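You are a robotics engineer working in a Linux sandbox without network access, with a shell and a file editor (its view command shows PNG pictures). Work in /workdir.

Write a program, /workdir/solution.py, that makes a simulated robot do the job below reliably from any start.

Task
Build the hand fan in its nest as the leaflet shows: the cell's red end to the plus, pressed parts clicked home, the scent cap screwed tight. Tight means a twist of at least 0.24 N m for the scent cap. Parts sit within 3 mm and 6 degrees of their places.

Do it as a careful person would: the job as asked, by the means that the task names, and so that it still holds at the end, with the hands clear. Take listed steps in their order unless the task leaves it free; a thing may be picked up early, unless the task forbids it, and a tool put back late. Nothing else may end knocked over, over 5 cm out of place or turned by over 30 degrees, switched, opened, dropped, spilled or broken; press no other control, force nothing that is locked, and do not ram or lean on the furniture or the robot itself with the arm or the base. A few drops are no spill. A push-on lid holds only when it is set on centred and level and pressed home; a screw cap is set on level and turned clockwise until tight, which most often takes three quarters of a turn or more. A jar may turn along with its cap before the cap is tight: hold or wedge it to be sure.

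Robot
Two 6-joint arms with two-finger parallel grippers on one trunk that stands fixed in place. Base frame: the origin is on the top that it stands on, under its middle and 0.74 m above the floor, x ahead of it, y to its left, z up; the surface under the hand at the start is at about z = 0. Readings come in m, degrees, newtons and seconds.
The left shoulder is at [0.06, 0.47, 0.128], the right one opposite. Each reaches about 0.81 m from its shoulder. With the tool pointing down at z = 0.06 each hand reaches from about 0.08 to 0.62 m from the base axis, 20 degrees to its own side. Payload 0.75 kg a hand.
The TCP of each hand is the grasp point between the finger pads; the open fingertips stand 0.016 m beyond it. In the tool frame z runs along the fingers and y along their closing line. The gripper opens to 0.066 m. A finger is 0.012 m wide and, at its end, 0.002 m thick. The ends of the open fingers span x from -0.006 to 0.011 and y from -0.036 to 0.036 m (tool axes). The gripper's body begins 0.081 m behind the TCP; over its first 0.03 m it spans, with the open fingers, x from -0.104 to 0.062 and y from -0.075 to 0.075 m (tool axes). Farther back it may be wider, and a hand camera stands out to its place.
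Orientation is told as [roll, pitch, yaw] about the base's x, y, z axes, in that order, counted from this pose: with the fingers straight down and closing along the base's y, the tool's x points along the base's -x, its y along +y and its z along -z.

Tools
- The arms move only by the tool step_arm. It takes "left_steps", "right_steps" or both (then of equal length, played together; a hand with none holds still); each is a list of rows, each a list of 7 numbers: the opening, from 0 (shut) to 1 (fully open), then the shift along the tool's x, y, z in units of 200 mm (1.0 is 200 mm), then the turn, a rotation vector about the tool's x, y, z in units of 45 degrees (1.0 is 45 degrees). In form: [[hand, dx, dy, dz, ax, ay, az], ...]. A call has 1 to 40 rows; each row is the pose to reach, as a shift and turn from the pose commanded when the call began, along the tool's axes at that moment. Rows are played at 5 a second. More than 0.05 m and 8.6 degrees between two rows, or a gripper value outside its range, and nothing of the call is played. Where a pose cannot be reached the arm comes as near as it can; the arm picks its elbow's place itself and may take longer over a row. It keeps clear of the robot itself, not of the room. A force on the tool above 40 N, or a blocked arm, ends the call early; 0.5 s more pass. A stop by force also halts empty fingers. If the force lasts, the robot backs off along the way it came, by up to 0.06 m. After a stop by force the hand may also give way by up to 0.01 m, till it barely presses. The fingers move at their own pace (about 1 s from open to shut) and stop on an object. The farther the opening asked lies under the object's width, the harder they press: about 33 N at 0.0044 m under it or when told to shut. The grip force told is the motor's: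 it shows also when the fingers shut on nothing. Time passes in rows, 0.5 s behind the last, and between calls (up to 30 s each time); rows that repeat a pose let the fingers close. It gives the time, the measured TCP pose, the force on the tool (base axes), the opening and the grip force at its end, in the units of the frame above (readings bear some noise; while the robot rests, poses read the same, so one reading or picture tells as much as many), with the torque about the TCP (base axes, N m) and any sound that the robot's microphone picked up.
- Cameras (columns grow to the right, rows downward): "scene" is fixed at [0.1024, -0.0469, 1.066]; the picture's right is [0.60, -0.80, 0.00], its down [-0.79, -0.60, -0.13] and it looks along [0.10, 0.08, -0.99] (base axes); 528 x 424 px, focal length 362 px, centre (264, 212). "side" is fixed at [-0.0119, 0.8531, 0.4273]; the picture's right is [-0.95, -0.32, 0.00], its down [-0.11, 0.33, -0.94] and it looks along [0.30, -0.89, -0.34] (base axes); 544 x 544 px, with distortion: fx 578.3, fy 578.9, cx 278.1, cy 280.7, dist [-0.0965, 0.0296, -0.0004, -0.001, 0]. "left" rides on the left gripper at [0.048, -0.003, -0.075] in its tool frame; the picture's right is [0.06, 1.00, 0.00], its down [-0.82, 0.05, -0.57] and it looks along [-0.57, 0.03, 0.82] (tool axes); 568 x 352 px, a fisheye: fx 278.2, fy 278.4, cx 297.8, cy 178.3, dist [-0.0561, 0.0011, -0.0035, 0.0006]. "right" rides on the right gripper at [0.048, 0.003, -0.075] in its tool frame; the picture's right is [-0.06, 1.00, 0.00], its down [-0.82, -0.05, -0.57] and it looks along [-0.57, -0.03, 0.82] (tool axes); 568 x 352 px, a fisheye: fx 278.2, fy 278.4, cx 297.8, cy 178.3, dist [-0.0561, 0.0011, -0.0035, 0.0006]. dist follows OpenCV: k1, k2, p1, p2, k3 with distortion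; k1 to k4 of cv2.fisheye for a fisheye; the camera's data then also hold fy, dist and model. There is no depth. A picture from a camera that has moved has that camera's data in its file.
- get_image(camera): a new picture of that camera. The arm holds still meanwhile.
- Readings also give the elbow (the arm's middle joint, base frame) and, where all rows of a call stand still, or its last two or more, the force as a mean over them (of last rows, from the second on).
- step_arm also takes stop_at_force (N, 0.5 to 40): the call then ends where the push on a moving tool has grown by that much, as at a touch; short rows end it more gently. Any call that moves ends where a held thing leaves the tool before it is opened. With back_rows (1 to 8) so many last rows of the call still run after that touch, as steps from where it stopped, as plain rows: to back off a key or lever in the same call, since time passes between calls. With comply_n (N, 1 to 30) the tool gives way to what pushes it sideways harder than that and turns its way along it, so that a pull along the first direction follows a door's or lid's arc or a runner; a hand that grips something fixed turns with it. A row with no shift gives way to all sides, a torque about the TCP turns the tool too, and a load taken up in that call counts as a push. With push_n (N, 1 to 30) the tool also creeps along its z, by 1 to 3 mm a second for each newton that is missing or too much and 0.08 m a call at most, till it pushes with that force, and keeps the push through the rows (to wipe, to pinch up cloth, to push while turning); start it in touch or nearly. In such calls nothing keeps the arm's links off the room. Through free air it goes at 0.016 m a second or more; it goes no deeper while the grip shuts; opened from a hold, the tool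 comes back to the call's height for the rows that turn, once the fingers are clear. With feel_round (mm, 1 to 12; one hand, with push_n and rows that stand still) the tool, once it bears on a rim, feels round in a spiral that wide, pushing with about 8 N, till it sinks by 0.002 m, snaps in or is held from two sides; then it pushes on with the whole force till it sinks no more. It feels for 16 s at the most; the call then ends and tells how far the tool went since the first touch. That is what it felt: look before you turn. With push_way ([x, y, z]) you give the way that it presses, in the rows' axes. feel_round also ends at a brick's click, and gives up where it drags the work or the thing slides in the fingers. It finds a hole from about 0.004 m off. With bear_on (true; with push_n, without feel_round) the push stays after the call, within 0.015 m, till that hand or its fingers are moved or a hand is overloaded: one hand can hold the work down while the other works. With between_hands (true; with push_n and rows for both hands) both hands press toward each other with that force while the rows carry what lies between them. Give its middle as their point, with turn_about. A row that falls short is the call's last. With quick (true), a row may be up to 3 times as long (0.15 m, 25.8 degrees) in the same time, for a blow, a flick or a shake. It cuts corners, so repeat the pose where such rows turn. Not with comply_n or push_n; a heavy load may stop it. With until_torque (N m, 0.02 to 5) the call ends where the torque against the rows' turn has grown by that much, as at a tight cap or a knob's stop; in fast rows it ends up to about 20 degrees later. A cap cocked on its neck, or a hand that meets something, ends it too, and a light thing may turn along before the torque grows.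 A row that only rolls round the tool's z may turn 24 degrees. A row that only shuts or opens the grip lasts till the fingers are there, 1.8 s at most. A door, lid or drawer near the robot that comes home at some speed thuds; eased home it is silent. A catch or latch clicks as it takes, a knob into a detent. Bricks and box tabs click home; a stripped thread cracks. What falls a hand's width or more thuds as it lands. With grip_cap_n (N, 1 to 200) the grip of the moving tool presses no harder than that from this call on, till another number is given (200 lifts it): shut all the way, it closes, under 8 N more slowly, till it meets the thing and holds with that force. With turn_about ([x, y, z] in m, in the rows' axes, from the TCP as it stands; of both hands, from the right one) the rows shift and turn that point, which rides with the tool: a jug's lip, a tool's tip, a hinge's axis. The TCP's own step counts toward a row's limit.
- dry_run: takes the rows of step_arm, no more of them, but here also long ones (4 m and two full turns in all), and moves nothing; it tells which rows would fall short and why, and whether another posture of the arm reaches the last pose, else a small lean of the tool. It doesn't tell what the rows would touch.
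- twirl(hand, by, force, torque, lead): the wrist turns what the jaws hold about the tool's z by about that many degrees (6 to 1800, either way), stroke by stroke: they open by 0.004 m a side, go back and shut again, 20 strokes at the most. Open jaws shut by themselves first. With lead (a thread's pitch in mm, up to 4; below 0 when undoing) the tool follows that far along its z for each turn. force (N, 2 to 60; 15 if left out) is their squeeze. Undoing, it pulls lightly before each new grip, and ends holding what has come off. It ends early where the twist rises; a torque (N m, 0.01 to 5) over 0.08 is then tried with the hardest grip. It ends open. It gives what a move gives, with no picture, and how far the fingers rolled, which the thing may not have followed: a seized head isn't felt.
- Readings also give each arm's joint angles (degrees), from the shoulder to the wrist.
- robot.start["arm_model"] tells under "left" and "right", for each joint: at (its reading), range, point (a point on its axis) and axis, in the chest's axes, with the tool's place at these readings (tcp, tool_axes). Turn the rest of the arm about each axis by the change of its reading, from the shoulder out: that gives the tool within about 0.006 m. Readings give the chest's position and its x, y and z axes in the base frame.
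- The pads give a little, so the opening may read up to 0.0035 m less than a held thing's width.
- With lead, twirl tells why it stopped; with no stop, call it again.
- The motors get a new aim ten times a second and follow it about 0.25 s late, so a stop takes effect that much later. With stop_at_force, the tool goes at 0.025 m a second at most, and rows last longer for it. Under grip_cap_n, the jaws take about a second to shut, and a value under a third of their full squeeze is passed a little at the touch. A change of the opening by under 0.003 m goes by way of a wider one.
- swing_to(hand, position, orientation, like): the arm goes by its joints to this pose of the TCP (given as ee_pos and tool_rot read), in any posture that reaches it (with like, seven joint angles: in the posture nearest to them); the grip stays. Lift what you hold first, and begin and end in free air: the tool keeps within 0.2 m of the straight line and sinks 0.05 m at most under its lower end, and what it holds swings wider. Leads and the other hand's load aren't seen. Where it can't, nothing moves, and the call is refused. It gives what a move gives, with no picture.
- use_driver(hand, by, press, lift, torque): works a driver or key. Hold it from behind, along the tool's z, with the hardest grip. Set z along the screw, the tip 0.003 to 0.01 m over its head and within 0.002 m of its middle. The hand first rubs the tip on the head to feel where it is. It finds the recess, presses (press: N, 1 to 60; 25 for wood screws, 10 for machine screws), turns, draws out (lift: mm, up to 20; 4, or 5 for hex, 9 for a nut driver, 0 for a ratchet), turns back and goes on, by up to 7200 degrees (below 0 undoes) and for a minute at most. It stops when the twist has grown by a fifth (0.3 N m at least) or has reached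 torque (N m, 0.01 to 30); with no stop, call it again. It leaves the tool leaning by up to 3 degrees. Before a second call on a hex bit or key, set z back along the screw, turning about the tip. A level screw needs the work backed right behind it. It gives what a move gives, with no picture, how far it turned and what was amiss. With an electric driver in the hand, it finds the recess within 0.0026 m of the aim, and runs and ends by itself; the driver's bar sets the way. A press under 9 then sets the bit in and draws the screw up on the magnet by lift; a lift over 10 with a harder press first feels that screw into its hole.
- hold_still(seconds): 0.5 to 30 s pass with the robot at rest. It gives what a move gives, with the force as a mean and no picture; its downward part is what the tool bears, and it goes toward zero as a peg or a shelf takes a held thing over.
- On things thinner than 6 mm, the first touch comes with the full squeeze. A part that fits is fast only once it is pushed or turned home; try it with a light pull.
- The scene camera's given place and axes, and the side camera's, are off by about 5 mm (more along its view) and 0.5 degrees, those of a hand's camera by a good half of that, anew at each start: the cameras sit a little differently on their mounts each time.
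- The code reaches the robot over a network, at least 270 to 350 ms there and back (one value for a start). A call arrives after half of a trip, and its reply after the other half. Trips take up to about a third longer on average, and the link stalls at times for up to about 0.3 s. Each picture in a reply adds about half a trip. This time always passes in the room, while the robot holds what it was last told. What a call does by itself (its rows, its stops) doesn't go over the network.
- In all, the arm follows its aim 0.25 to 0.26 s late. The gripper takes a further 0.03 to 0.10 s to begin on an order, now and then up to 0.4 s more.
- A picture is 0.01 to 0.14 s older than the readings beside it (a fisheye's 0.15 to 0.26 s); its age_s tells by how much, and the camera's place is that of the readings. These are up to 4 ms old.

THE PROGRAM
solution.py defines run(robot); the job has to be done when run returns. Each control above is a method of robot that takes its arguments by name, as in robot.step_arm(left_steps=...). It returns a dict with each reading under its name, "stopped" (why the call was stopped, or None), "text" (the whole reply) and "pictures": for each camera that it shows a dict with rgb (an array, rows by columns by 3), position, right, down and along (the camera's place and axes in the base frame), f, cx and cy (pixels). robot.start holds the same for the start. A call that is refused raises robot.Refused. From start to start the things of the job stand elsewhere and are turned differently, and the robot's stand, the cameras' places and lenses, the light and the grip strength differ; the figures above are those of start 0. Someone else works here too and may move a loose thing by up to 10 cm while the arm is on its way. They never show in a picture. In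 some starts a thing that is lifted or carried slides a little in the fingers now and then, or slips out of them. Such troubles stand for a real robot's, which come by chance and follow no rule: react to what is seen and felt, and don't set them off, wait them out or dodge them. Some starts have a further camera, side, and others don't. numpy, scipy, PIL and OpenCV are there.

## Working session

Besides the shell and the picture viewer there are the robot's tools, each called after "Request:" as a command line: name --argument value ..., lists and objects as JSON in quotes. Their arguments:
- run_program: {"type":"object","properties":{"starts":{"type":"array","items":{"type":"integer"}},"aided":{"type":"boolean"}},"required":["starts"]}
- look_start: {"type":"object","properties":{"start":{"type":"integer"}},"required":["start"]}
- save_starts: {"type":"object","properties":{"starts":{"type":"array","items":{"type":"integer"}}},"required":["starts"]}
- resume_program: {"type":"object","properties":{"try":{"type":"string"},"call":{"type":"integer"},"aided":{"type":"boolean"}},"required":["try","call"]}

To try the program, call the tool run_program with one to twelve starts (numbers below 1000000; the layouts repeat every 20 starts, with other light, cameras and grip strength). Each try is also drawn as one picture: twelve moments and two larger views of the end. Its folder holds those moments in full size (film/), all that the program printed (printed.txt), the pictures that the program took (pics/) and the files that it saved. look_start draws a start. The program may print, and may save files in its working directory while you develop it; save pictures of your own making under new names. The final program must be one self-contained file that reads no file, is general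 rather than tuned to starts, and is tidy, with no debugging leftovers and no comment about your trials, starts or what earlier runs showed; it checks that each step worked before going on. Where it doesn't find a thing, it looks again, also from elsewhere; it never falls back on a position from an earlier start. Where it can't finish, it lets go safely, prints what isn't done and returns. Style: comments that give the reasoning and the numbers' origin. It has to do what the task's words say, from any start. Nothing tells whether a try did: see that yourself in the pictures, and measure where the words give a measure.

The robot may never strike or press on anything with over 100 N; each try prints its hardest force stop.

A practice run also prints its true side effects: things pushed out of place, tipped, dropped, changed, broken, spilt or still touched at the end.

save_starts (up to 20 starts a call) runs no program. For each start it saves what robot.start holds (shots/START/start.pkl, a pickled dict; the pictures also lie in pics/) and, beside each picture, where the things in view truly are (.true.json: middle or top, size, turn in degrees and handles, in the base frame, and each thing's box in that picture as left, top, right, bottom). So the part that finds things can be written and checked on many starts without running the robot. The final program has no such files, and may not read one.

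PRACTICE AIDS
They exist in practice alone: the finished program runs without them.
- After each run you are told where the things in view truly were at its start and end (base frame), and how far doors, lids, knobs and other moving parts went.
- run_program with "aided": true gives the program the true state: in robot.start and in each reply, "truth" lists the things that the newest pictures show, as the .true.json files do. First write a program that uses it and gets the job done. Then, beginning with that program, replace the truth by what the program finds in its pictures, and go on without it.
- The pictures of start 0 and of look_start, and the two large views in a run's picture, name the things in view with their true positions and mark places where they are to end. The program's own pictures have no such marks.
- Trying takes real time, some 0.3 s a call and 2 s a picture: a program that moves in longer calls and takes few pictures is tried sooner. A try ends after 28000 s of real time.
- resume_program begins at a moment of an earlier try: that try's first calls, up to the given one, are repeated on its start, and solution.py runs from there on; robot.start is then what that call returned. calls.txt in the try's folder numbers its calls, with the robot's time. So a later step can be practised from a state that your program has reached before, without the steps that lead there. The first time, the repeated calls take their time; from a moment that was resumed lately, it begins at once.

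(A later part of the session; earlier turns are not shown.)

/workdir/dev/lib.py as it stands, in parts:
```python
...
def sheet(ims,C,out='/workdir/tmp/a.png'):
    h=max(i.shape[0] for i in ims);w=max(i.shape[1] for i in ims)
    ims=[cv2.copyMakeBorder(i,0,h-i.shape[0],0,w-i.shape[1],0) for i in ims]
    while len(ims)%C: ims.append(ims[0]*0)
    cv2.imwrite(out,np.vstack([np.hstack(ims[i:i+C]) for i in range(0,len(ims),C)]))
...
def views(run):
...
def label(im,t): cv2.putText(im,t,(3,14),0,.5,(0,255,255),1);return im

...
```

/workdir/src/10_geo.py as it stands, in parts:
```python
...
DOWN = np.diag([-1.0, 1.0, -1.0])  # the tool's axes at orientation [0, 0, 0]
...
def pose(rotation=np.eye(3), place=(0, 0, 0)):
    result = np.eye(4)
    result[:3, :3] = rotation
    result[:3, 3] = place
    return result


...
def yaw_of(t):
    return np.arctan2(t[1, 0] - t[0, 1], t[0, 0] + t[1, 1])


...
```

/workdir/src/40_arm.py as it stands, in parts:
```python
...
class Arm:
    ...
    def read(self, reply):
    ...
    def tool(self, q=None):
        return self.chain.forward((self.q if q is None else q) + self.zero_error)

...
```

```bash
cd /workdir && cat src/20_shape.py src/25_parts.py; cat tmp/sum.py; cat dev/lib.py
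```

```text
# --------------------------------------------------------------------------------------
# Shapes: the edges by which a thing is measured, and the solids that hide edges and
# that the hand must keep clear of.
# --------------------------------------------------------------------------------------

BRIM = 2  # sign of a top face's edge: brighter than the wall under it, where that is seen


class Shape:
    """Edges carry a sign: +1 where the face on their left is the brighter, 0 if unknown."""

    def __init__(self):
        self.edges = np.zeros((0, 7))  # point, direction, sign
        self.drums = []                # (frame, radius, z0, z1): outlines depend on the view
        self.solids = []               # (frame, kind, sizes)
        self.box_of = (0,)             # number of solids, and their bounds

    def curve(self, points, sign=0):
        points = np.asarray(points, float)
        middles = (points[1:] + points[:-1]) / 2
        rows = np.c_[middles, unit(np.diff(points, axis=0)), np.full(len(middles), sign)]
        self.edges = np.vstack([self.edges, rows])
        return self

    def line(self, a, b, sign=0, step=2.0):
        count = int(np.linalg.norm(np.subtract(b, a)) / step + 1.37)
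        return self.curve(np.linspace(a, b, count + 1), sign)

    def oblong(self, x0, x1, y0, y1, z, sign=0, step=2.0):
        corners = [(x0, y0, z), (x1, y0, z), (x1, y1, z), (x0, y1, z)]
        for a, b in zip(corners, corners[1:] + corners[:1]):
            self.line(a, b, sign, step)
        return self

    def ring(self, radius, z, sign=0, at=(0, 0), step=2.0, arc=(0, 360)):
        count = max(8, int(radius * (arc[1] - arc[0]) * DEG / step + 0.37))
        angles = (arc[0] + (arc[1] - arc[0]) * (np.arange(count) + 0.5) / count) * DEG
        c, s, zero = np.cos(angles), np.sin(angles), np.zeros(count)
        rows = np.c_[at[0] + radius * c, at[1] + radius * s, zero + z, -s, c, zero, zero + sign]
        self.edges = np.vstack([self.edges, rows])
        return self

    def box(self, x0, x1, y0, y1, z0, z1):
        low, high = np.minimum((x0, y0, z0), (x1, y1, z1)), np.maximum((x0, y0, z0), (x1, y1, z1))
        self.solids.append((np.eye(4), "box", (low, high)))
        return self

    def tube(self, inner, outer, z0, z1, at=(0, 0), outline=False):
        self.solids.append((level(*at), "tube", (inner, outer, z0, z1)))
        if outline:
            self.drums.append((level(*at), outer, z0, z1))
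        return self

    def lattice(self, outer, z0, z1):
        """Blades or spokes: they take up room but hide little."""
        self.solids.append((np.eye(4), "lattice", (0, outer, z0, z1)))
        return self

    def add(self, other, place=np.eye(4), edges=True):
        if edges:
            e = other.edges
            moved = np.c_[apply(place, e[:, :3]), e[:, 3:6] @ place[:3, :3].T, e[:, 6]]
            self.edges = np.vstack([self.edges, moved])
            self.drums += [(place @ frame, *rest) for frame, *rest in other.drums]
        self.solids += [(place @ frame, *rest) for frame, *rest in other.solids]
        return self

    def edges_from(self, eye):
        """All edges, with the two outlines of each drum as they appear from `eye`."""
        rows = [self.edges.copy()]
        sign, view = rows[0][:, 6], eye - self.edges[:, :3]
        wall_seen = sign * (view[:, 0] * self.edges[:, 4] - view[:, 1] * self.edges[:, 3]) > 0
        sign[:] = np.where(np.abs(sign) == BRIM, np.sign(sign) * wall_seen, sign)
        for frame, radius, z0, z1 in self.drums:
            x, y, _ = apply(inverse(frame), eye)
            half = np.arccos(min(1.0, radius / max(np.hypot(x, y), 1e-6)))
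            count = int((z1 - z0) / 1.5 + 1.37)
            heights = z0 + (z1 - z0) * (np.arange(count) + 0.5) / count
            for angle in np.arctan2(y, x) + np.array([half, -half]):
                points = np.c_[np.tile(radius * np.array([np.cos(angle), np.sin(angle)]),
                                       (count, 1)), heights]
                rows.append(np.c_[apply(frame, points), np.tile(frame[:3, 2], (count, 1)),
                                  np.zeros(count)])
        return np.vstack(rows)

    def hides(self, points, eye):
        """Which points lie behind a solid. Solids are shrunk so as not to hide their own edges."""
        hidden, skin = np.zeros(len(points), bool), 0.25
        for frame, kind, sizes in self.solids:
            if kind == "lattice":
                continue
            back = inverse(frame)
            start = apply(back, points)
            way = apply(back, eye) - start
            way[np.abs(way) < 1e-9] = 1e-9
            if kind == "box":
                a, b = (sizes[0] + skin - start) / way, (sizes[1] - skin - start) / way
                enter, leave = np.minimum(a, b).max(1), np.maximum(a, b).min(1)
                hidden |= np.maximum(enter, 0) < np.minimum(leave, 1)
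                continue
            inner, outer, z0, z1 = sizes
            a, b = (z0 + skin - start[:, 2]) / way[:, 2], (z1 - skin - start[:, 2]) / way[:, 2]
            speed = (way[:, :2] ** 2).sum(1)
            nearest = -(start[:, :2] * way[:, :2]).sum(1) / speed
            miss = ((start[:, :2] + nearest[:, None] * way[:, :2]) ** 2).sum(1)
            chord = np.sqrt(np.maximum((outer - skin) ** 2 - miss, 0) / speed)
            enter = np.maximum.reduce([np.minimum(a, b), nearest - chord, 0 * a])
            leave = np.minimum.reduce([np.maximum(a, b), nearest + chord, 0 * a + 1])
            bore = np.sqrt(np.maximum((inner + skin * (inner > 0)) ** 2 - miss, 0) / speed)
            hidden |= (enter < leave) & ((enter < nearest - bore) | (leave > nearest + bore))
        return hidden

    def bounds(self):
        """Opposite corners of a box around all solids."""
        if self.box_of[0] != len(self.solids):
            corners = []
            for frame, kind, sizes in self.solids:
                low, high = sizes if kind == "box" else ((-sizes[1], -sizes[1], sizes[2]),
                                                         (sizes[1], sizes[1], sizes[3]))
                corners += list(apply(frame, list(itertools.product(*zip(low, high)))))
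            self.box_of = len(self.solids), np.min(corners, 0), np.max(corners, 0)
        return self.box_of[1:]

    def distance(self, points):
        """Distance from each point to the nearest solid; below 0 inside one."""
        least = np.full(len(points), np.inf)
        for frame, kind, sizes in self.solids:
            p = apply(inverse(frame), points)
            if kind == "box":
                out = np.maximum(sizes[0] - p, p - sizes[1])
            else:
                inner, outer, z0, z1 = sizes
                r = np.hypot(p[:, 0], p[:, 1])
                out = np.c_[np.maximum(r - outer, inner - r if inner else -np.inf),
                            np.maximum(z0 - p[:, 2], p[:, 2] - z1)]
            least = np.minimum(least, np.linalg.norm(np.maximum(out, 0), axis=1)
                               + np.minimum(out.max(1), 0))
        return least


# The sizes below were measured in close-ups of the parts from several sides. Each part's
# origin is on the table under it; the shell's and the nest's is the middle of the head,
# with the handle along -x.

def nest_shape():
    s = Shape().oblong(-150.8, 52.2, -52.2, 52.2, 8.6, step=4).box(-150.8, 52.2, -52.2, 52.2, 0, 8.6)
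    s.ring(42.3, 17.3, step=3).ring(35.2, 17.3, step=3).tube(35.2, 42.3, 8.6, 17.3)
    s.box(-128.7, -108.4, -22, 22, 8.6, 23)
    for side in (1, -1):
        s.line((-128.7, side * 28.2, 32.2), (-108.4, side * 28.2, 32.2))
        s.box(-128.7, -108.4, side * 22, side * 28.2, 8.6, 32.2)
    for x in (-128.7, -108.4):
        s.line((x, -20, 23), (x, 20, 23))
    return s


def shell_shape():
    s = Shape().ring(35.1, 34, BRIM, arc=(-140, 140)).ring(31.95, 34, -1).ring(35.1, 1.4, step=3)
    s.tube(31.95, 35.1, 0, 34, outline=True).tube(0, 32, 0, 4)
    s.ring(16.65, 13, 1).ring(11.9, 13, -1).tube(12.3, 16.6, 4, 13)            # motor seat
    s.line((-37.5, 21, 34), (-37.5, -21, 34), 1).box(-37.5, -32, -21, 21, 14, 34)  # neck
    s.line((-140, 21, 30.2), (-140, -21, 30.2), BRIM)
    s.line((-137.7, 18.8, 30.2), (-137.7, -18.8, 30.2), -1)
    s.box(-140, -137.7, -21, 21, 17, 30.2).box(-140, -37.5, -19, 19, 14, 16.8)
    for side in (1, -1):
        s.line((-40, side * 21.1, 30.2), (-140, side * 21.1, 30.2), side * BRIM)
        s.line((-40, side * 18.8, 30.2), (-137.7, side * 18.8, 30.2), -side)
        s.line((-40, side * 21.1, 17.9), (-140, side * 21.1, 17.9), step=4)
        s.box(-140, -37.5, side * 18.8, side * 21.1, 17.9, 30.2)
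        s.tube(0, 2.8, 17, 25, at=(-47, side * 11)).tube(0, 1.5, 25, 31, at=(-47, side * 11))
        for x in (-126, -90):                                                  # cell cradles
            s.oblong(x, x + 4.2, *sorted((side * 9.65, side * 12.15)), 27.1, 1)
            s.box(x, x + 4.2, side * 9.65, side * 12.15, 17, 27.1)
    s.ring(8.55, 17.9, 1, at=(-56, 0)).ring(5.05, 17.9, -1, at=(-56, 0))        # key hole
    s.oblong(-70, -66.9, -13, 13, 25.05, 1).box(-70, -66.9, -13, 13, 17, 25)    # board rib
    for x0, x1 in ((-133.8, -132), (-80.9, -78.05)):                           # contacts
        s.oblong(x0, x1, -5.1, 5.1, 29.6).box(x0, x1, -5.1, 5.1, 17, 29.6)
    return s


def motor_shape():
    """Its bare side mirrors the bench, so only the dark foot and the top make edges."""
    s = Shape().ring(12, 15.4, BRIM, step=1.2).ring(12, 1, -1).tube(0, 12, 0, 15.4)
    s.ring(3.65, 16.6, step=1.2).tube(0, 3.65, 15.4, 16.6)
    return s.tube(0, 1.45, 16.6, 26.6, outline=True).ring(1.45, 26.6, 1)


def impeller_shape():
    s = Shape().ring(11.7, 15.6, BRIM, step=1.5).tube(0, 11.7, 0, 15.6).lattice(28.7, 2, 9.3)
    t = np.linspace(0, 1, 9)[:, None]
    parabola = np.hstack([(1 - t) * (1 - 2 * t), 4 * t * (1 - t), t * (2 * t - 1)])
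    # A blade's high edge, tip and low edge, each through three (radius, degrees, z) points.
    outline = ([(13, -1.1, 9.4), (19.4, 1.9, 9.3), (25.85, 12.5, 9.5)],
               [(25.85, 12.5, 9.5), (28.7, -15.6, 7.2), (26.15, -43.7, 2.5)],
               [(26.15, -43.7, 2.5), (19.6, -47.5, 2.5), (13, -49.6, 2.4)])
    for blade, points in itertools.product(range(5), outline):
        radius, angle, z = (parabola @ points).T
        angle = (angle + 72 * blade) * DEG
        s.curve(np.c_[radius * np.cos(angle), radius * np.sin(angle), z - 0.4], -1)
    return s


def key_shape():
    s = Shape().ring(7.5, 12, step=1).ring(7.5, 5.4, step=1).ring(4.7, 0, step=1)
    return s.tube(0, 7.5, 5.4, 12, outline=True).tube(0, 4.7, 0, 5.4, outline=True)


def board_shape():
    s = Shape().oblong(-14, 14, -15, 15, 1.65, BRIM, 1.5).oblong(-14, 14, -15, 15, 0, -1, 1.5)
    s.box(-14, 14, -15, 15, 0, 1.65)
    for y in (-11, 11):                                                        # pin holes
        s.oblong(7.2, 10.8, y - 1.8, y + 1.8, 1.65, -BRIM, 1.2)
    for sides, top, sign in (((-6.35, 6.35, -6.35, 6.35), 10.75, 1),           # pot
                             ((-13.2, -8.2, -12, -3), 4.55, 1),                # plug
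                             ((-12.85, -8.4, 3.8, 12.45), 3, 0)):              # chip
        s.oblong(*sides, top, sign, 1.3).box(*sides, 1.65, top)
    s.tube(0, 3.75, 10.75, 19.4, outline=True).tube(0, 2.7, 19.4, 26.1, outline=True)
    return s.ring(2.7, 26.1, 1, step=1.2)


def cell_shape():
    """The red end points along +x."""
    s = Shape().tube(0, 9.05, -24.7, 23.8, outline=True)
    for z in (-24.7, 15.8, 23.8):
        s.ring(9.05, z, step=1.2)
    return Shape().add(s, pose(rotation_of([0, 90 * DEG, 0]), [0, 0, 9]))


def cover_shape():
    s = Shape().oblong(-51, 51, -21, 21, 5.6, step=3).box(-51, 51, -21, 21, 5.6, 15.75)
    s.box(-49.9, 49.1, -18, 18, 15.75, 19.6).box(-48, 48, -18.5, 18.5, 0, 5.6)
    s.oblong(28.55, 37.35, -4.4, 4.4, 19.6, -BRIM, 1)
    for side, end in ((1, 49.1), (-1, -49.9)):
        s.line((51, side * 21, 15.75), (-51, side * 21, 15.75), side * BRIM, 3)
        s.line((end, -14, 19.6), (end, 14, 19.6), side * BRIM)
        s.line((side * 51, -18, 17.8), (side * 51, 18, 17.8), side * BRIM)
    return s


def grille_shape():
    s = Shape().ring(35.1, 16.1, BRIM).ring(30.05, 16.1, -1).ring(35.1, 6.1)
    s.tube(30.05, 35.1, 6.1, 16.1, outline=True).tube(29, 31.5, 0, 6.1).lattice(30, 12, 16)
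    s.ring(15.1, 24.6, 1).tube(0, 15.1, 14, 24.6, outline=True)
    return s.ring(11.55, 29.15, 1).ring(9.55, 29.15, -1).tube(9.55, 11.55, 24.6, 29.15)


def disc_shape(radius, low, high):
    """Both rims are rounded off; `low` and `high` are where the straight side ends."""
    s = Shape().ring(radius, high, BRIM, step=1.2).ring(radius, low, step=1.5)
    return s.tube(0, radius, 0, high, outline=True)


def cap_shape():
    """Like the motor's, its side is a mirror."""
    return Shape().ring(14.95, 12.2, BRIM, step=1.2).tube(0, 14.95, 0, 12.2)
import sys,glob,re
# compact summary: one line per part
for d in sorted(glob.glob('/workdir/runs/%s*'%sys.argv[1])):
    L=open(d+'/notes.txt').read().splitlines(); print('#####',d.split('/')[-1],L[-1][:9])
    cur=[];
    def flush():
        if not cur: return
        t='\n'.join(cur); head=cur[0][3:].split('[')[0]
        pecks=t.count('peck'); F=re.findall(r'press (\d+) \[([^\]]*)\]',t); snap="'snap'" in t
        sup=re.findall(r'v\d+ \w (.*?) sup (\S+)',t)
        seated=[l for l in cur if ' seated ' in l]
        print(f'{head:42}','pk',pecks,'F',F[-1][0] if F else '-','z',F[-1][1].split()[-1] if F else '-','S' if snap else ' ',' '.join(s[2:] if s[0]=='0' else '**' for n,s in sup),'|',re.sub(r'\s+',' ',seated[-1].split(' n ')[1]) if seated else '')
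        for l in cur:
            if l.startswith('!!') or 'stroke' in l or l.startswith('  end') or (l.startswith('   [') and ' None ' not in l): print('      ',l[:200])
    for l in L:
        if l.startswith('##'): flush(); cur=[l]
        elif cur: cur.append(l)
    flush()
import os;os.environ["OMP_NUM_THREADS"]=os.environ["OPENBLAS_NUM_THREADS"]="1"
import sys,pickle,json,glob,os,time
sys.path.insert(0,'/workdir/dev')
import edge as old, geo as oldgeo
for f in sorted(glob.glob('/workdir/src/[1-3]*.py')): exec(compile(open(f).read(),f,'exec'))
np.set_printoptions(suppress=True,linewidth=170,precision=2)
def mm(T): T=T.copy();T[:3,3]*=1000;return T
def overlay(v,items,box=None,s=3,gam=0.75):
    pts=[]
    for (sh,pl,*scr),col in zip(items,[(0,0,255),(0,255,255),(255,255,0),(255,0,255)]*3):
        e=v.visible_edges(sh,pl,*scr);pts.append((v.trace(e,pl)[0],col))
    if box is None:
        u=pts[0][0] if len(pts[0][0]) else np.array([[284,176.]]);c=(u.max(0)+u.min(0))/2;h=int((u.max(0)-u.min(0)).max()/2+12)
    else: c,h=box
    s=s/(2*h);M=np.array([[s,0,-s*(c[0]-h)],[0,s,-s*(c[1]-h)]]);n=int(round(2*h*s))
    o=cv2.warpAffine((255*(v.rgb[...,::-1]/255.)**gam).astype(np.uint8),M,(n,n),flags=cv2.INTER_CUBIC)
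    for uv,col in pts:
        for p in uv@M[:,:2].T+M[:,2]: cv2.circle(o,tuple(np.round(p*8).astype(int).tolist()),9,col,-1,cv2.LINE_AA,3)
    return o
def sheet(ims,C,out='/workdir/tmp/a.png'):
    h=max(i.shape[0] for i in ims);w=max(i.shape[1] for i in ims)
    ims=[cv2.copyMakeBorder(i,0,h-i.shape[0],0,w-i.shape[1],0) for i in ims]
    while len(ims)%C: ims.append(ims[0]*0)
    cv2.imwrite(out,np.vstack([np.hstack(ims[i:i+C]) for i in range(0,len(ims),C)]))
def ba(build,params,obs,sig=1.0,reaches=(4,3,3,2,2,2),fixed=()):
    """obs: list of dict(view,place,prior,cov[,screens]); fits params and places"""
    names=[n for n in params if n not in fixed];p=dict(params);p0=dict(params)
    for reach in reaches:
        sh=build(**p);var=[build(**{**p,n:p[n]+1e-3}) for n in names]
        H=np.eye(len(names))/sig**2;g=-np.array([p[n]-p0[n] for n in names])/sig**2;errs=[]
        for o in obs:
            v=o['view'];f=v.refine(sh,o['place'],o['prior'],o['cov'],o.get('screens',()),(reach,reach));o['place']=pl=f.place;o['fit']=f
            eye=inverse(pl)[:3,3];E=sh.edges_from(eye);vis=v.visible_edges(sh,pl,o.get('screens',()))
            if len(vis)<8: continue
            keys={r.tobytes() for r in vis};ok=np.array([r.tobytes() in keys for r in E]);E=E[ok]
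            px,n=v.trace(E,pl);off,h=v.steps(px,n,E[:,6],reach);P=apply(pl,E[:,:3])
            sl=np.stack([((v.lens.project(P+.01*a)-px)*n).sum(1)/.01 for a in pl[:3,:3].T],1);J=np.c_[sl,np.cross(E[:,:3],sl)]
            K=[]
            for s2 in var:
                E2=s2.edges_from(eye)
                K.append(((E2[ok,:3]-E[:,:3])*sl).sum(1)/1e-3 if len(E2)==len(ok) else np.zeros(len(E)))
            K=np.array(K).T;sc=max(.4,reach/5);w=np.clip((h-2.5)/9.5,0,1)/(1+(off/sc)**2)/(2*sc)**2
            S=np.linalg.inv(o['cov']);A=J.T@(J*w[:,None])+S;B=J.T@(K*w[:,None]);ga=J.T@(w*off)-S@to_twist(inverse(o['prior'])@pl)
            H+=K.T@(K*w[:,None])-B.T@np.linalg.solve(A,B);g+=K.T@(w*off)-B.T@np.linalg.solve(A,ga);errs.append(np.abs(off[h>4]))
        d=np.linalg.solve(H,g)
        for n,x in zip(names,d): p[n]+=x
    sd=np.sqrt(np.diag(np.linalg.inv(H)))
    print('med',np.median(np.concatenate(errs)).round(3),'support',np.array([o['fit'].support for o in obs]))
    print(', '.join(f'{n}={p[n]:.2f}' for n in p));print('sd>0.15:',{n:round(s,2) for n,s in zip(names,sd) if s>.15})
    return p
def old_views(run):
    L=pickle.load(open(f'/workdir/runs/{run}/log.pkl','rb'))
    if isinstance(L,tuple): L=L[0]
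    MT={}
    for h in('left','right'):
        c=[l for l in L if l['hand']==h and l['name']=='fingers'] or [l for l in L if l['hand']==h and l['name'] in('short cell','power key','scent pad')]
        MT[h]=old.fit_mount([(l['pic'],l['read'][h+'_width']) for l in c],h)
    out=[]
    for l in L:
        h=l['hand'];T=oldgeo.tool_pose(l['read'],h);v=View(l['pic'],mm(T@MT[h]));v.name=l['name'];v.hand=h;v.tool=mm(T);v.mount=mm(MT[h]);v.l=l
        v.usable[old.finger_mask(oldgeo.Lens(l['pic']),MT[h],l['read'][h+'_width'],v.rgb.shape)]=0;out.append(v)
    return out
def sweep(vp,sh,x0,x1,y0,y1,z,s=8,grid=10,gam=.8):
    X,Y=np.meshgrid(np.arange(x0,x1,1/s),np.arange(y1,y0,-1/s));P=np.stack([X,Y,X*0+z],-1).reshape(-1,3);acc=0;W=1e-9
    for v,pl in vp:
        C=apply(pl,P);w=v.shows(C)*1.
        if sh is not None: w*=~sh.hides(P,inverse(pl)[:3,3])
        w*=(100/np.linalg.norm(C,axis=1))**3
        acc=acc+sample(v.rgb.astype(np.float32),v.lens.project(C),cv2.INTER_CUBIC)*w[:,None];W=W+w[:,None]
    o=(255*np.clip((acc/W).reshape(X.shape+(3,))[...,::-1]/255,0,1)**gam).astype(np.uint8).copy()
    for x in range(int(np.ceil(x0/grid))*grid,int(x1),grid):
        cv2.putText(o,str(x),(int((x-x0)*s)-8,10),0,.35,(0,255,255),1)
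        for y in range(int(np.ceil(y0/grid))*grid,int(y1),grid): cv2.circle(o,(int((x-x0)*s),int((y1-y)*s)),1,(0,255,255),-1)
    cv2.putText(o,f'z={z}',(2,o.shape[0]-5),0,.5,(0,0,255),1)
    return o
for f in sorted(glob.glob('/workdir/src/[4-8]*.py')): exec(compile(open(f).read(),f,'exec'))
def views(run):
    out=[]
    for d in pickle.load(open(glob.glob(f'/workdir/runs/{run}*/views.pkl')[0],'rb')):
        v=View(dict(rgb=d['rgb'],f=1,cx=0,cy=0),d['camera']);v.lens.__dict__.update(d['lens'])
        v.usable=np.unpackbits(d['usable'])[:v.usable.size].reshape(v.usable.shape)
        for k in d:
            if k not in('rgb','lens','usable'): setattr(v,k,d[k])
        out.append(v)
    return out
PARTS={p.name:p for p in parts_of_the_fan()}
def label(im,t): cv2.putText(im,t,(3,14),0,.5,(0,255,255),1);return im

def log(*a): print(*a)
def note(*a): pass
def survey_data(run):
    st=pickle.load(open(glob.glob(f'/workdir/runs/{run}*/state_sighted.pkl')[0],'rb'))
    class R: pass
    r=R(); r.start=st['start']; site=Site(r)
    for a,d in zip(site.arms,st['arms']): a.__dict__.update(d)
    site.nest=st['nest']; V=[v for v in views(run) if v.name=='survey']; T={}
    for v in V:
        v.arm=site.arms[v.side=='right']; v.raw=v.camera; v.camera=v.arm.tool(v.q)@v.arm.mount
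        for t in v.truth: T[t['name']]=t
    return site,V,T
def true_place(t):
    p=level(t['centre'][0]*1000,t['centre'][1]*1000,0,(t['yaw']+(0 if 'impeller' in t['name'] else 90))*DEG)
    return p@level(52.5) if t['name']=='front shell' else p
```

```bash
cd /workdir && python3 tmp/sum.py 026 | cut -c1-210; grep -n -A22 "## speed board" runs/026_start49/notes.txt | cut -c1-200 | head -60
```

```text
##### 026_start40 cpu 107.9
front shell left False lean 0              pk 0 F - z -   93 88 89 | 
front shell right True lean 10             pk 1 F 4 z 1.26   95 94 93 90 66 70 88 | 566 [-0.9 -0.47 0.93 0.16 -0.02 -0.02] shell [397 -10 27] y-90 t0
motor left True lean 20                    pk 1 F 2 z -0.45 S 90 89 87 86 73 73 90 | 106 [-0.17 0.38 0.06 0.51 0.74 0. ] motor [450 -10 30] y-69 t0
five-blade impeller left True lean 20      pk 1 F 2 z 1.01 S 96 91 87 80 65 70 97 | 158 [-0.64 1.27 1.08 0.08 0.05 31.46] peller [449 -10 42] y30 t0
power key right True lean 10               pk 1 F 4 z 2.6   90 85 89 80 76 72 85 | 53 [ 1.57 -0.19 -1.79 0.14 -0.75 -0.01] er key [394 -10 28] y101 t0
speed board right True lean 10             pk 1 F 4 z 0.12   80 78 57 70 72 77 79 | 249 [-0.01 0.22 0.07 -0.07 0.07 -0.07] board [393 -10 49] y-90 t0
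short cell left True lean 10               pk 1 F 2 z -0.44 S 83 86 94 94 68 72 94 | 156 [ 0.47 -0.08 -0.86 0.07 -1.64 -0.4 ] t cell [343 -10 37] y-91 t1
handle cover right True lean 10            pk 1 F 2 z 0.13 S 92 97 98 98 80 76 91 | 135 [-0.45 0.23 0.52 0.07 -0.82 0.1 ] cover [360 -10 45] y-90 t0
speed wheel right True lean 10             pk 1 F 2 z -0.45 S 98 93 ** 97 59 52 88 | 83 [-0.13 -0.47 0.44 -0.13 0.45 -0.03] wheel [393 -10 61] y-27 t0
back grille right False lean 0             pk 0 F - z -   92 90 87 | 
back grille right True lean 20             pk 1 F 2 z -0.04 S 93 94 87 87 70 52 92 | 339 [ 0.13 -0.21 0.69 0.31 -0.32 0.04] grille [449 -11 53] y2 t0
scent pad right True lean 20               pk 1 F 4 z 0.25   96 96 91 73 71 72 98 | 54 [ 1.81 1.61 -1.75 0.99 -1.85 -0.03] nt pad [451 -10 68] y178 t0
scent cap right True lean 20               pk 1 F 4 z 3.8   90 91 98 85 66 73 79 | 78 [-0.32 -0.09 1.07 0.96 -1.13 0.01] nt cap [450 -11 70] y89 t0
##### 026_start41 cpu 112.7
front shell left False lean 0              pk 0 F - z -   95 91 93 | 
front shell left True lean 0               pk 1 F 4 z 0.3   89 87 81 82 ** 89 85 | 564 [-0.45 -0.77 0.16 -0.49 0.59 -0.18] shell [347 40 27] y-90 t0
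motor left True lean 0                     pk 1 F 2 z -0.35 S 71 70 65 64 59 67 81 | 106 [-0.37 -0.28 1.21 0.26 0.29 0. ] motor [399 40 30] y-83 t0
five-blade impeller left True lean 10      pk 1 F 2 z 0.09 S 91 87 87 85 51 64 96 | 156 [-0.75 0.79 1.39 0.22 0.28 52.63] peller [400 40 42] y-166 t0
power key left True lean 10                pk 1 F 4 z 0.07   96 97 96 84 63 61 ** | 53 [ 1.16 -0.11 -1.61 -0.72 -1.38 -0.02] er key [344 40 28] y133 t0
       !! speed board neither hand can reach it [' board [556 313  14] y162 t0'] [' board [556 313  14] y162 t0']
       !! speed board neither hand can reach it [' board [556 313  14] y162 t0'] [' board [556 313  14] y162 t0']
       !! speed board neither hand can reach it [' board [556 313  14] y162 t0'] [' board [556 313  14] y162 t0']
       !! speed board neither hand can reach it [' board [556 313  14] y162 t0'] [' board [556 313  14] y162 t0']
       !! speed board neither hand can reach it [' board [556 313  14] y162 t0'] [' board [556 313  14] y162 t0']
       !! speed board neither hand can reach it [' board [556 313  14] y162 t0'] [' board [556 313  14] y162 t0']
       !! speed board neither hand can reach it [' board [556 313  14] y162 t0'] [' board [556 313  14] y162 t0']
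       !! speed board neither hand can reach it [' board [556 313  14] y162 t0'] [' board [556 313  14] y162 t0']
##### 026_start48 cpu 153.3
front shell right False lean 0             pk 0 F - z -   12 | 
       !! front shell it is no longer where it was [' shell [185  93  17] y-79 t0'] [' shell [185  93  17] y-79 t0']
front shell right False lean 10            pk 0 F - z -   92 91 78 | 
front shell right True lean 0              pk 1 F 4 z 1.54   93 90 84 84 ** 91 89 | 572 [ 0.39 -0.12 0.34 -0.37 0.58 0.11] shell [347 -60 27] y-90 t0
motor left False lean 0                    pk 0 F - z -   80 80 69 | 
motor right True lean 0                    pk 1 F 2 z 0.24 S 86 77 67 78 57 71 81 | 121 [-0.72 0.04 0.94 -0.01 1.19 -0.01] motor [399 -60 30] y176 t0
five-blade impeller left False lean 0      pk 0 F - z -   91 89 89 | 
five-blade impeller right True lean 0      pk 1 F 2 z 0.88 S 96 95 93 94 49 66 93 | 151 [-0.73 0.4 1.51 -0.12 0.11 44.26] peller [399 -61 42] y-30 t0
power key left False lean 0                pk 0 F - z -   95 98 95 | 
power key right True lean 10               pk 1 F 4 z -0.88   91 93 87 95 69 74 96 | 53 [ 1.02 -0.23 -1.38 0.04 -0.78 -0.02] er key [343 -61 28] y-40 t0
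speed board left False lean 0              pk 0 F - z -   78 73 74 | 
speed board right True lean 0              pk 1 F 4 z 0.45   72 74 68 63 73 81 77 | 252 [ 0.03 -0.51 0.96 -0.57 -0.17 -0.26] board [343 -60 49] y-90 t0
short cell left False lean 10              pk 0 F - z -   95 93 94 | 
short cell right True lean 0               pk 1 F 4 z -1.09 S 89 93 90 92 72 73 88 | 163 [-0.25 0.03 0.17 -0.02 -0.85 0.32] t cell [293 -60 37] y-90 t2
handle cover right True lean 0             pk 1 F 16 z 1.43   96 97 98 98 83 68 92 | 139 [ 1.21 3. 2.91 3.37 -1.86 -0.06] cover [311 -56 48] y-90 t5
speed wheel right True lean 0              pk 1 F 16 z 0.28   93 80 92 90 54 53 94 | 82 [-0.16 1.5 2.38 2.93 -0.79 -0.01] wheel [343 -59 63] y-52 t5
back grille right False lean 0             pk 0 F - z -   95 91 82 | 
back grille right True lean 0              pk 1 F 2 z 0.63 S 95 94 90 80 50 52 93 | 322 [-0.02 1.38 -0.3 -0.03 0.75 -0.32] grille [399 -60 53] y95 t0
scent pad right True lean 10               pk 1 F 4 z 0.39   ** 99 86 78 68 69 99 | 71 [ 0.48 0.38 -1.3 -0.06 -0.7 -0.07] nt pad [399 -60 68] y-56 t0
scent cap right True lean 10               pk 1 F 4 z 2.36   86 86 ** ** 62 65 91 | 78 [-0.84 -0.82 1.53 -2.21 1.63 -0. ] nt cap [400 -59 70] y138 t0
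tighten right                              pk 0 F - z -   59 61 | 
         stroke [0.39 0.35 0.45 0.36 0.35 0.45 0.37 0.35] [-1.3   0.29 -0.23] [] ['grille [399 -60  53] y53 t1', 'nt cap [399 -60  70] y113 t1']
         stroke [0.38 0.29 0.27 0.21 0.19 0.33 0.38 0.38] [-1.48 -0.05 -0.85] [] ['grille [399 -60  53] y42 t1', 'nt cap [399 -59  70] y102 t1']
         stroke [0.37 0.39 0.43 0.38 0.33 0.28 0.29 0.27] [-1.38 -0.35 -0.31] [] ['grille [399 -60  53] y26 t0', 'nt cap [399 -60  70] y86 t0']
         stroke [0.39 0.33 0.34 0.23 0.31 0.47 0.43 0.36] [-1.21  0.02 -0.52] [] ['grille [399 -60  53] y11 t0', 'nt cap [399 -60  70] y72 t0']
         end ['grille [399 -60  53] y12 t0', 'nt cap [399 -60  70] y73 t0']
##### 026_start49 cpu 154.6
front shell left False lean 0              pk 0 F - z -   88 87 83 | 
front shell left True lean 10              pk 1 F 4 z 0.78   91 91 85 91 76 87 85 | 552 [-0.11 1.12 1.15 0.19 -0.14 0.34] shell [247 -59 27] y-90 t0
motor left True lean 10                    pk 1 F 2 z 0.23 S 82 83 79 87 74 79 87 | 108 [ 0.75 -0.84 -1.59 -1.33 -0.94 -0. ] motor [300 -61 30] y-49 t0
five-blade impeller right True lean 0      pk 1 F 2 z 1.1 S 94 91 66 91 48 61 92 | 148 [-0.85 0.24 1.47 0.01 -0.02 51.95] peller [301 -60 42] y122 t0
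power key left True lean 10                pk 0 F - z -   00 | 
       !! power key it is no longer where it was ['er key [261 133   6] y172 t0'] ['er key [261 133   6] y172 t0']
power key left True lean 10                pk 1 F 4 z 0.39   80 79 74 70 70 71 96 | 53 [-0.81 0.19 -2.83 -0.09 -0.01 0.03] er key [244 -59 28] y55 t0
speed board left False lean 10             pk 0 F - z -   72 69 | 
       !! speed board the fingers did not close on it [' board [429 200  13] y32 t0'] [' board [429 200  13] y32 t0']
speed board left False lean 10             pk 0 F - z -   72 71 | 
       !! speed board the fingers did not close on it [' board [433 201  14] y35 t0'] [' board [433 201  14] y35 t0']
speed board left False lean 10             pk 0 F - z -   70 68 65 | 
speed board right True lean 0              pk 0 F - z -   76 69 | 
       !! speed board the fingers did not close on it [' board [144  63  14] y-89 t1'] [' board [144  63  14] y-89 t1']
speed board right True lean 0              pk 1 F 4 z 0.49   77 70 58 58 72 81 74 | 253 [ 0.31 0.09 1.02 -0.16 0.05 -0.73] board [244 -59 49] y-91 t0
short cell right False lean 0              pk 0 F - z -   78 78 78 | 
short cell right True lean 0               pk 1 F 4 z -1.5 S 89 90 88 91 69 68 89 | 159 [ 0.14 -0.08 -0.73 0.02 -0.28 0.08] t cell [193 -60 37] y-90 t1
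handle cover right True lean 0             pk 1 F 16 z -0.32 S 94 95 97 97 79 65 86 | 137 [-0.65 0.19 1.13 0.87 -1. 0.39] cover [210 -60 45] y-90 t0
speed wheel right True lean 0              pk 1 F 2 z -0.31 S 96 84 95 90 59 59 98 | 59 [ 0.44 0.6 -0.36 -0.13 0.3 -0. ] wheel [243 -60 61] y171 t0
back grille right False lean 0             pk 0 F - z -   93 89 86 | 
back grille right True lean 0              pk 1 F 2 z 0.28 S 91 90 87 86 64 59 87 | 308 [ 0.27 0.01 -0.06 -0.3 -0.23 -0.09] grille [299 -60 53] y107 t0
scent pad right True lean 0                pk 1 F 4 z 0.91   97 89 82 86 69 68 98 | 54 [ 0.45 0.55 -1.95 0.47 -0.24 -0. ] nt pad [300 -61 68] y49 t0
scent cap right True lean 10               pk 1 F 4 z 3.78   99 94 90 91 81 84 88 | 78 [-0.01 -0.21 1.41 -0.05 -1.45 0. ] nt cap [300 -61 70] y-103 t0
tighten right                              pk 0 F - z -   62 58 | 
         stroke [0.27 0.34 0.37 0.37 0.38 0.33 0.38 0.32] [-0.6   0.26 -1.76] [] ['grille [300 -61  53] y86 t0', 'nt cap [300 -61  70] y-124 t0']
         stroke [0.36 0.41 0.35 0.33 0.36 0.27 0.27 0.25] [-0.5  -0.23  0.05] [] ['grille [300 -61  53] y72 t0', 'nt cap [300 -61  70] y-138 t0']
         stroke [0.25 0.33 0.32 0.34 0.42 0.41 0.33 0.29] [-1.11  0.44 -0.36] [] ['grille [300 -61  53] y57 t0', 'nt cap [300 -61  70] y-153 t0']
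         end ['grille [299 -60  53] y59 t0', 'nt cap [299 -60  70] y-151 t0']
140:## speed board left False lean 10 [260.  30.   0.]
141-  v68 l speed board sup 0.72 n 308 [-1.55 -4.63  1.59 -0.18 -0.03  0.14]  board [425 206  14] y32 t0
142-  v69 l speed board sup 0.69 n 306 [ 0.35 -0.18  0.2  -0.02  0.17  0.15]  board [425 206  14] y32 t0
143-  miss [ 1.32  9.82 -6.83] width 6.0 27.5
144-!! speed board the fingers did not close on it [' board [429 200  13] y32 t0'] [' board [429 200  13] y32 t0']
145-  plan 5.037068324282919 0.5312904676173523
146:## speed board left False lean 10 [260.  30.   0.]
147-  v70 l speed board sup 0.72 n 255 [-2.91 -3.64  0.11  0.07  0.07  3.51]  board [429 205  14] y35 t0
148-  v71 l speed board sup 0.71 n 283 [-0.25  0.22 -0.48  0.01  0.01 -0.15]  board [429 205  14] y35 t0
149-  miss [ -2.36   5.54 -12.2 ] width 6.1000000000000005 27.8
150-!! speed board the fingers did not close on it [' board [433 201  14] y35 t0'] [' board [433 201  14] y35 t0']
151-  plan inf 0.5312904676173523
152:## speed board left False lean 10 [140.  60.   0.]
153-  v72 l speed board sup 0.70 n 287 [-6.12 -0.57  0.37  0.05  0.16  0.75]  board [433 201  14] y36 t0
154-  v73 l speed board sup 0.68 n 302 [-0.02  0.08  0.02 -0.43  0.   -0.05]  board [433 201  14] y36 t0
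155-  miss [ 1.28 -1.14  0.62] width 12.200000000000001 22.5
156-  v74 l speed board held sup 0.65 n 181 [-0.62  0.13 -0.01  0.46  0.12 -0.09]  board [432 202  28] y36 t0
157-  plan 0.536842519349432 0.5312904676173523
158:## speed board right True lean 0 [245.82 -61.47  38.  ]
159-  v75 r speed board sup 0.76 n 302 [ 2.86  2.15  2.93  0.22 -0.18  0.15]  board [140  63  14] y-90 t0
160-  v76 r speed board sup 0.69 n 303 [ 0.21 -0.02 -0.5  -0.12  0.08  0.15]  board [140  63  14] y-90 t0
161-  miss [-0.08  0.42  1.59] width 18.5 22.9
162-!! speed board the fingers did not close on it [' board [144  63  14] y-89 t1'] [' board [144  63  14] y-89 t1']
163-  plan 0.5592674659206522 0.5312904676173523
164:## speed board right True lean 0 [245.82 -61.47  38.  ]
165-  v77 r speed board sup 0.77 n 281 [ 3.52  0.27  0.23  0.23 -0.03  1.45]  board [144  63  14] y-89 t0
166-  v78 r speed board sup 0.70 n 303 [ 0.08  0.16 -0.24 -0.29  0.12  0.08]  board [144  63  14] y-89 t0
167-  miss [-0.71 -1.06 -0.9 ] width 12.200000000000001 20.9
168-  v79 r speed board held sup 0.58 n 183 [-0.01 -0.55 -0.12  0.37  0.09  0.01]  board [145  64  29] y-89 t0
169-  v80 r speed board held sup 0.58 n 176 [-0.06 -0.37  0.37 -0.15 -0.66  0.28]  board [207  25  62] y-90 t1
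170-  v81 r work sup 0.72 n 570 [-0.16  0.51  0.97  0.51  0.05  0.22]
171-  peck (0, 0) [0.3  0.06 8.18]
172-    F 0 [-0.49  0.65  6.29] [ 0.5 -0.9  2.7] []
173-    F 0 [-0.47  0.59  6.08] [-0.7 -0.1  5.6] []
174-    F 2 [-0.38 -0.26  1.41] [-0.6  0.6  3. ] []
175-    press 2 [-0.26  0.37  0.5 ] [-0.4  0.6  7.9] []
176-    press 2 [-0.14  0.6   0.49] [-1.   2.  13.4] []
177-    press 4 [-0.14  0.6   0.49] [-0.2  1.6 13.5] []
178-  v82 r work sup 0.81 n 579 [0.03 0.62 0.86 0.44 0.06 0.23]
179-  v83 r seated sup 0.74 n 253 [ 0.31  0.09  1.02 -0.16  0.05 -0.73]  board [244 -59  49] y-91 t0
180-== checkpoint done4 call 455
181-  plan 3.0884121524734978 0.7908936114933153
182-## short cell right False lean 0 [ 230. -300.    0.]
183-  v84 r short cell sup 0.78 n 165 [-2.37 -1.39  0.48 -0.01  0.09  0.21] t cell [ 240 -128    9] y74 t0
184-  v85 r short cell sup 0.78 n 165 [-0.49  0.2   0.33 -0.   -0.03  0.02] t cell [ 240 -128    9] y74 t0
185-  miss [-0.4  -2.31 -2.83] width 16.9 19.7
186-  v86 r short cell held sup 0.78 n 123 [ 0.47  0.03 -0.02 -0.01  0.14  0.61] t cell [ 242 -127   24] y74 t9
```

```bash
cd /workdir && grep -n -A45 "## handle cover" runs/026_start48/notes.txt | cut -c1-200 | tail -62; cat runs/026_start48/printed.txt
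```

```text
209:## handle cover right True lean 0 [310.93 -60.15  39.1 ]
210-  v97 r handle cover sup 0.96 n 139 [-1.74 -0.4  -0.12  0.13 -0.35 -0.46]  cover [ 275 -331   10] y49 t0
211-  v98 r handle cover sup 0.97 n 140 [-0.05  0.11  0.09 -0.24 -0.04  0.09]  cover [ 275 -331   10] y49 t0
212-  miss [0.4  0.52 1.48] width 40.800000000000004 22.9
213-  v99 r handle cover held sup 0.98 n 127 [-0.09 -0.11  1.2  -0.22  0.4  -0.15]  cover [ 275 -332   26] y49 t0
214-  v100 r handle cover held sup 0.98 n 125 [-0.04  0.02 -5.47 -0.04 -1.53 -0.  ]  cover [ 232 -160   57] y-90 t2
215-  v101 r work sup 0.83 n 449 [-1.71 -0.05  0.6   0.14  0.23  0.03]
216-  peck (0, 0) [-0.17  0.41 11.93]
217-    F 0 [ 0.25  0.75 10.23] [ 6.1 10.1 -0.6] []
218-    F 0 [-0.95 -0.9   8.03] [-0.7 -1.4  1.7] []
219-    F 0 [0.23 0.59 5.84] [-4.7 -9.3 -0.3] []
220-    press 2 [0.59 1.58 4.76] [3.1 3.5 9.9] []
221-    press 2 [0.84 2.03 4.65] [ 3.1  3.5 11. ] []
222-    press 4 [1.11 3.02 4.85] [ 1.9  2.6 11.1] []
223-    press 6 [1.39 3.13 4.43] [-0.8 -3.  12.9] []
224-    press 8 [1.47 2.77 3.22] [-1.6 -4.8 14.8] []
225-    press 8 [1.57 2.8  3.22] [-0.9 -3.1 15.4] []
226-    press 10 [1.56 2.9  3.02] [-1.2 -2.6 16.2] []
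227-    press 12 [1.59 3.01 2.72] [ 1.8  2.2 22. ] []
228-    press 14 [1.49 3.34 1.63] [-0.2  0.6 21.6] []
229-    press 14 [1.49 3.44 1.53] [ 0.9 -0.7 23.3] []
230-    press 16 [1.5  3.58 1.43] [ 0.1  0.1 25.7] []
231-  v102 r work sup 0.68 n 345 [-1.09  0.18  0.1  -0.41  0.27 -0.33]
232-  v103 r seated sup 0.92 n 139 [ 1.21  3.    2.91  3.37 -1.86 -0.06]  cover [311 -56  48] y-90 t5
233-== checkpoint done6 call 585
234-  plan 0.0016019087824223359 0.0016019057020019126
235-## speed wheel right True lean 0 [343.93 -60.02  58.  ]
236-  v104 r speed wheel sup 0.93 n 82 [ 2.98 -0.76 -0.4   0.4   0.13 -0.22]  wheel [ 229 -155    6] y-53 t0
237-  v105 r speed wheel sup 0.80 n 82 [ 0.52  0.2  -0.05 -0.18  0.22 -0.27]  wheel [ 229 -155    6] y-53 t0
238-  miss [0.18 0.1  0.65] width 17.0 23.5
239-  v106 r speed wheel held sup 0.92 n 39 [ 0.34  0.57  0.34 -0.52  0.57  0.  ]  wheel [ 228 -155   21] y-53 t1
240-  v107 r speed wheel held sup 0.90 n 41 [-0.2  -0.32  0.93  0.03  0.15  0.  ]  wheel [ 263 -165   78] y-55 t1
241-  v108 r work sup 0.54 n 338 [-1.13  0.45  1.2   0.4   0.33  0.96]
242-  peck (0, 0) [0.06 0.39 9.75]
243-    F 0 [1.29 1.55 9.43] [ 6.7 11.5  0. ] []
244-    F 2 [0.37 0.2  5.23] [ 7.  11.3  0.2] []
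245-    F 2 [0.63 0.87 4.04] [2.6 2.9 6.2] []
246-    press 2 [0.61 0.63 2.03] [-4.1 -5.4  5.7] []
247-    press 2 [0.72 0.75 2.03] [-2.7 -2.3  8.4] []
248-    press 4 [0.83 0.86 1.83] [-3.  -4.2 10.6] []
249-    press 6 [0.91 0.74 1.23] [-4.5 -5.6 11.6] []
250-    press 6 [0.9  0.72 1.24] [-4.5 -5.6 12.1] []
251-    press 8 [0.99 0.71 1.25] [-5.2 -7.3 14.2] []
252-    press 10 [0.92 0.77 1.16] [-3.8 -5.6 17. ] []
253-    press 12 [0.94 0.7  0.77] [-2.8 -4.  18.4] []
254-    press 14 [0.81 0.76 0.37] [-1.8 -0.8 22.9] []
front shell: it is no longer where it was
```

```bash
cd /workdir && cat > tmp/v1.py <<'E'
exec(open('/workdir/dev/lib.py').read())
V=views('026_start49')
ims=[label(v.rgb[...,::-1].copy(),f'{i} {v.name}') for i,v in enumerate(V) if i in (68,69,70,71,72,73)]
sheet(ims,3)
for i in (68,69,70,71,72,73):
    v=V[i]; print(i,v.call,v.tool[:3,3],np.degrees(v.q),np.degrees(yaw_of(v.tool@pose(DOWN))))
for t in V[68].truth: print(t['name'],np.array(t['centre'])*1000,t.get('size'),t['yaw'])
E
python3 tmp/v1.py; grep -n "found\|zero" runs/026_start49/notes.txt | tail -24
```

```text
68 328 [415.34 202.93  60.17] [  42.85   21.52   94.34  -14.3    61.08 -100.9 ] -147.84499459800796
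69 334 [417.98 202.78  49.62] [  42.7    22.76   94.61  -14.62   59.59 -100.83] -148.0336302614506
70 349 [418.44 209.71  47.12] [  41.93   23.35   94.12  -14.29   61.22 -101.19] -147.33188746901547
71 358 [422.42 206.13  40.93] [ 42.01  24.49  93.6  -14.58  60.12 -97.49] -144.01328651058088
72 374 [425.61 217.04  49.1 ] [ 34.67  19.47  99.85   1.19  51.82 157.6 ] 126.2849739245759
73 378 [428.58 206.36  48.7 ] [ 35.51  20.06  99.2    1.53  50.23 158.4 ] 126.47789995230508
front shell [247. -59.  27.] [0.07, 0.175, 0.034] -90.0
power key [244. -59.  28.] [0.015, 0.015, 0.013] 55.0
speed board [425. 206.  14.] [0.03, 0.028, 0.027] 32.0
scent pad [ 129. -226.    5.] [0.017, 0.017, 0.01] 64.0
motor [300. -59.  30.] [0.024, 0.024, 0.027] -49.0
five-blade impeller [300. -59.  42.] [0.057, 0.057, 0.016] 122.0
short cell [ 240. -128.    9.] [0.018, 0.05, 0.018] 74.0
handle cover [ 330. -175.   10.] [0.042, 0.102, 0.019] -93.0
speed wheel [132. -57.   6.] [0.018, 0.018, 0.011] 111.0
back grille [ 312. -291.   15.] [0.07, 0.07, 0.029] 87.0
scent cap [ 169. -358.    7.] [0.03, 0.03, 0.013] -110.0
three-blade propeller [ 284. -469.   10.] [0.109, 0.104, 0.02] -70.0
speed knob [ 180. -500.    7.] [0.022, 0.022, 0.014] -90.0
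battery lid [ 175. -585.    9.] [0.08, 0.059, 0.019] -88.0
hand fan leaflet [489. -60. 133.] [0.42, 0.193, 0.265] -90.0
back guard [ 315. -645.   22.] [0.17, 0.132, 0.045] -90.0
6:  zero [ 0.   -0.35  0.05  3.2   0.94 -0.54] [287.93 -67.9 ]
11:  zero [-0.31 -0.17  0.28  0.65 -0.26  0.78] [301.82 -61.06]
13:   found front shell (array([161.84, 236.47]), -69)
15:   found motor (array([328.52, 215.99]), 0)
17:   found five-blade impeller (array([188.2 ,  39.01]), -1)
19:   found power key (array([168.33, 157.29]), 0)
24:   found speed board (array([422.73, 208.15]), 123)
26:   found short cell (array([ 239.9 , -131.78]), 164)
28:   found handle cover (array([ 328.88, -176.69]), -3)
30:   found speed wheel (array([131.2 , -58.83]), 0)
32:   found back grille (array([ 312.5 , -292.33]), 0)
34:   found scent pad (array([ 126.63, -228.28]), 0)
36:   found scent cap (array([ 167.93, -359.99]), -1)
104:   found power key (array([258.32, 131.41]), 0)
109:   found speed board (array([419.37, 205.61]), 122)
111:   found short cell (array([ 238.58, -130.72]), 164)
113:   found handle cover (array([ 328.06, -177.85]), -3)
115:   found speed wheel (array([131.15, -59.29]), 0)
117:   found back grille (array([ 309.76, -292.77]), 0)
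119:   found scent pad (array([ 128.58, -230.2 ]), 0)
121:   found scent cap (array([ 169.02, -359.91]), 1)
```

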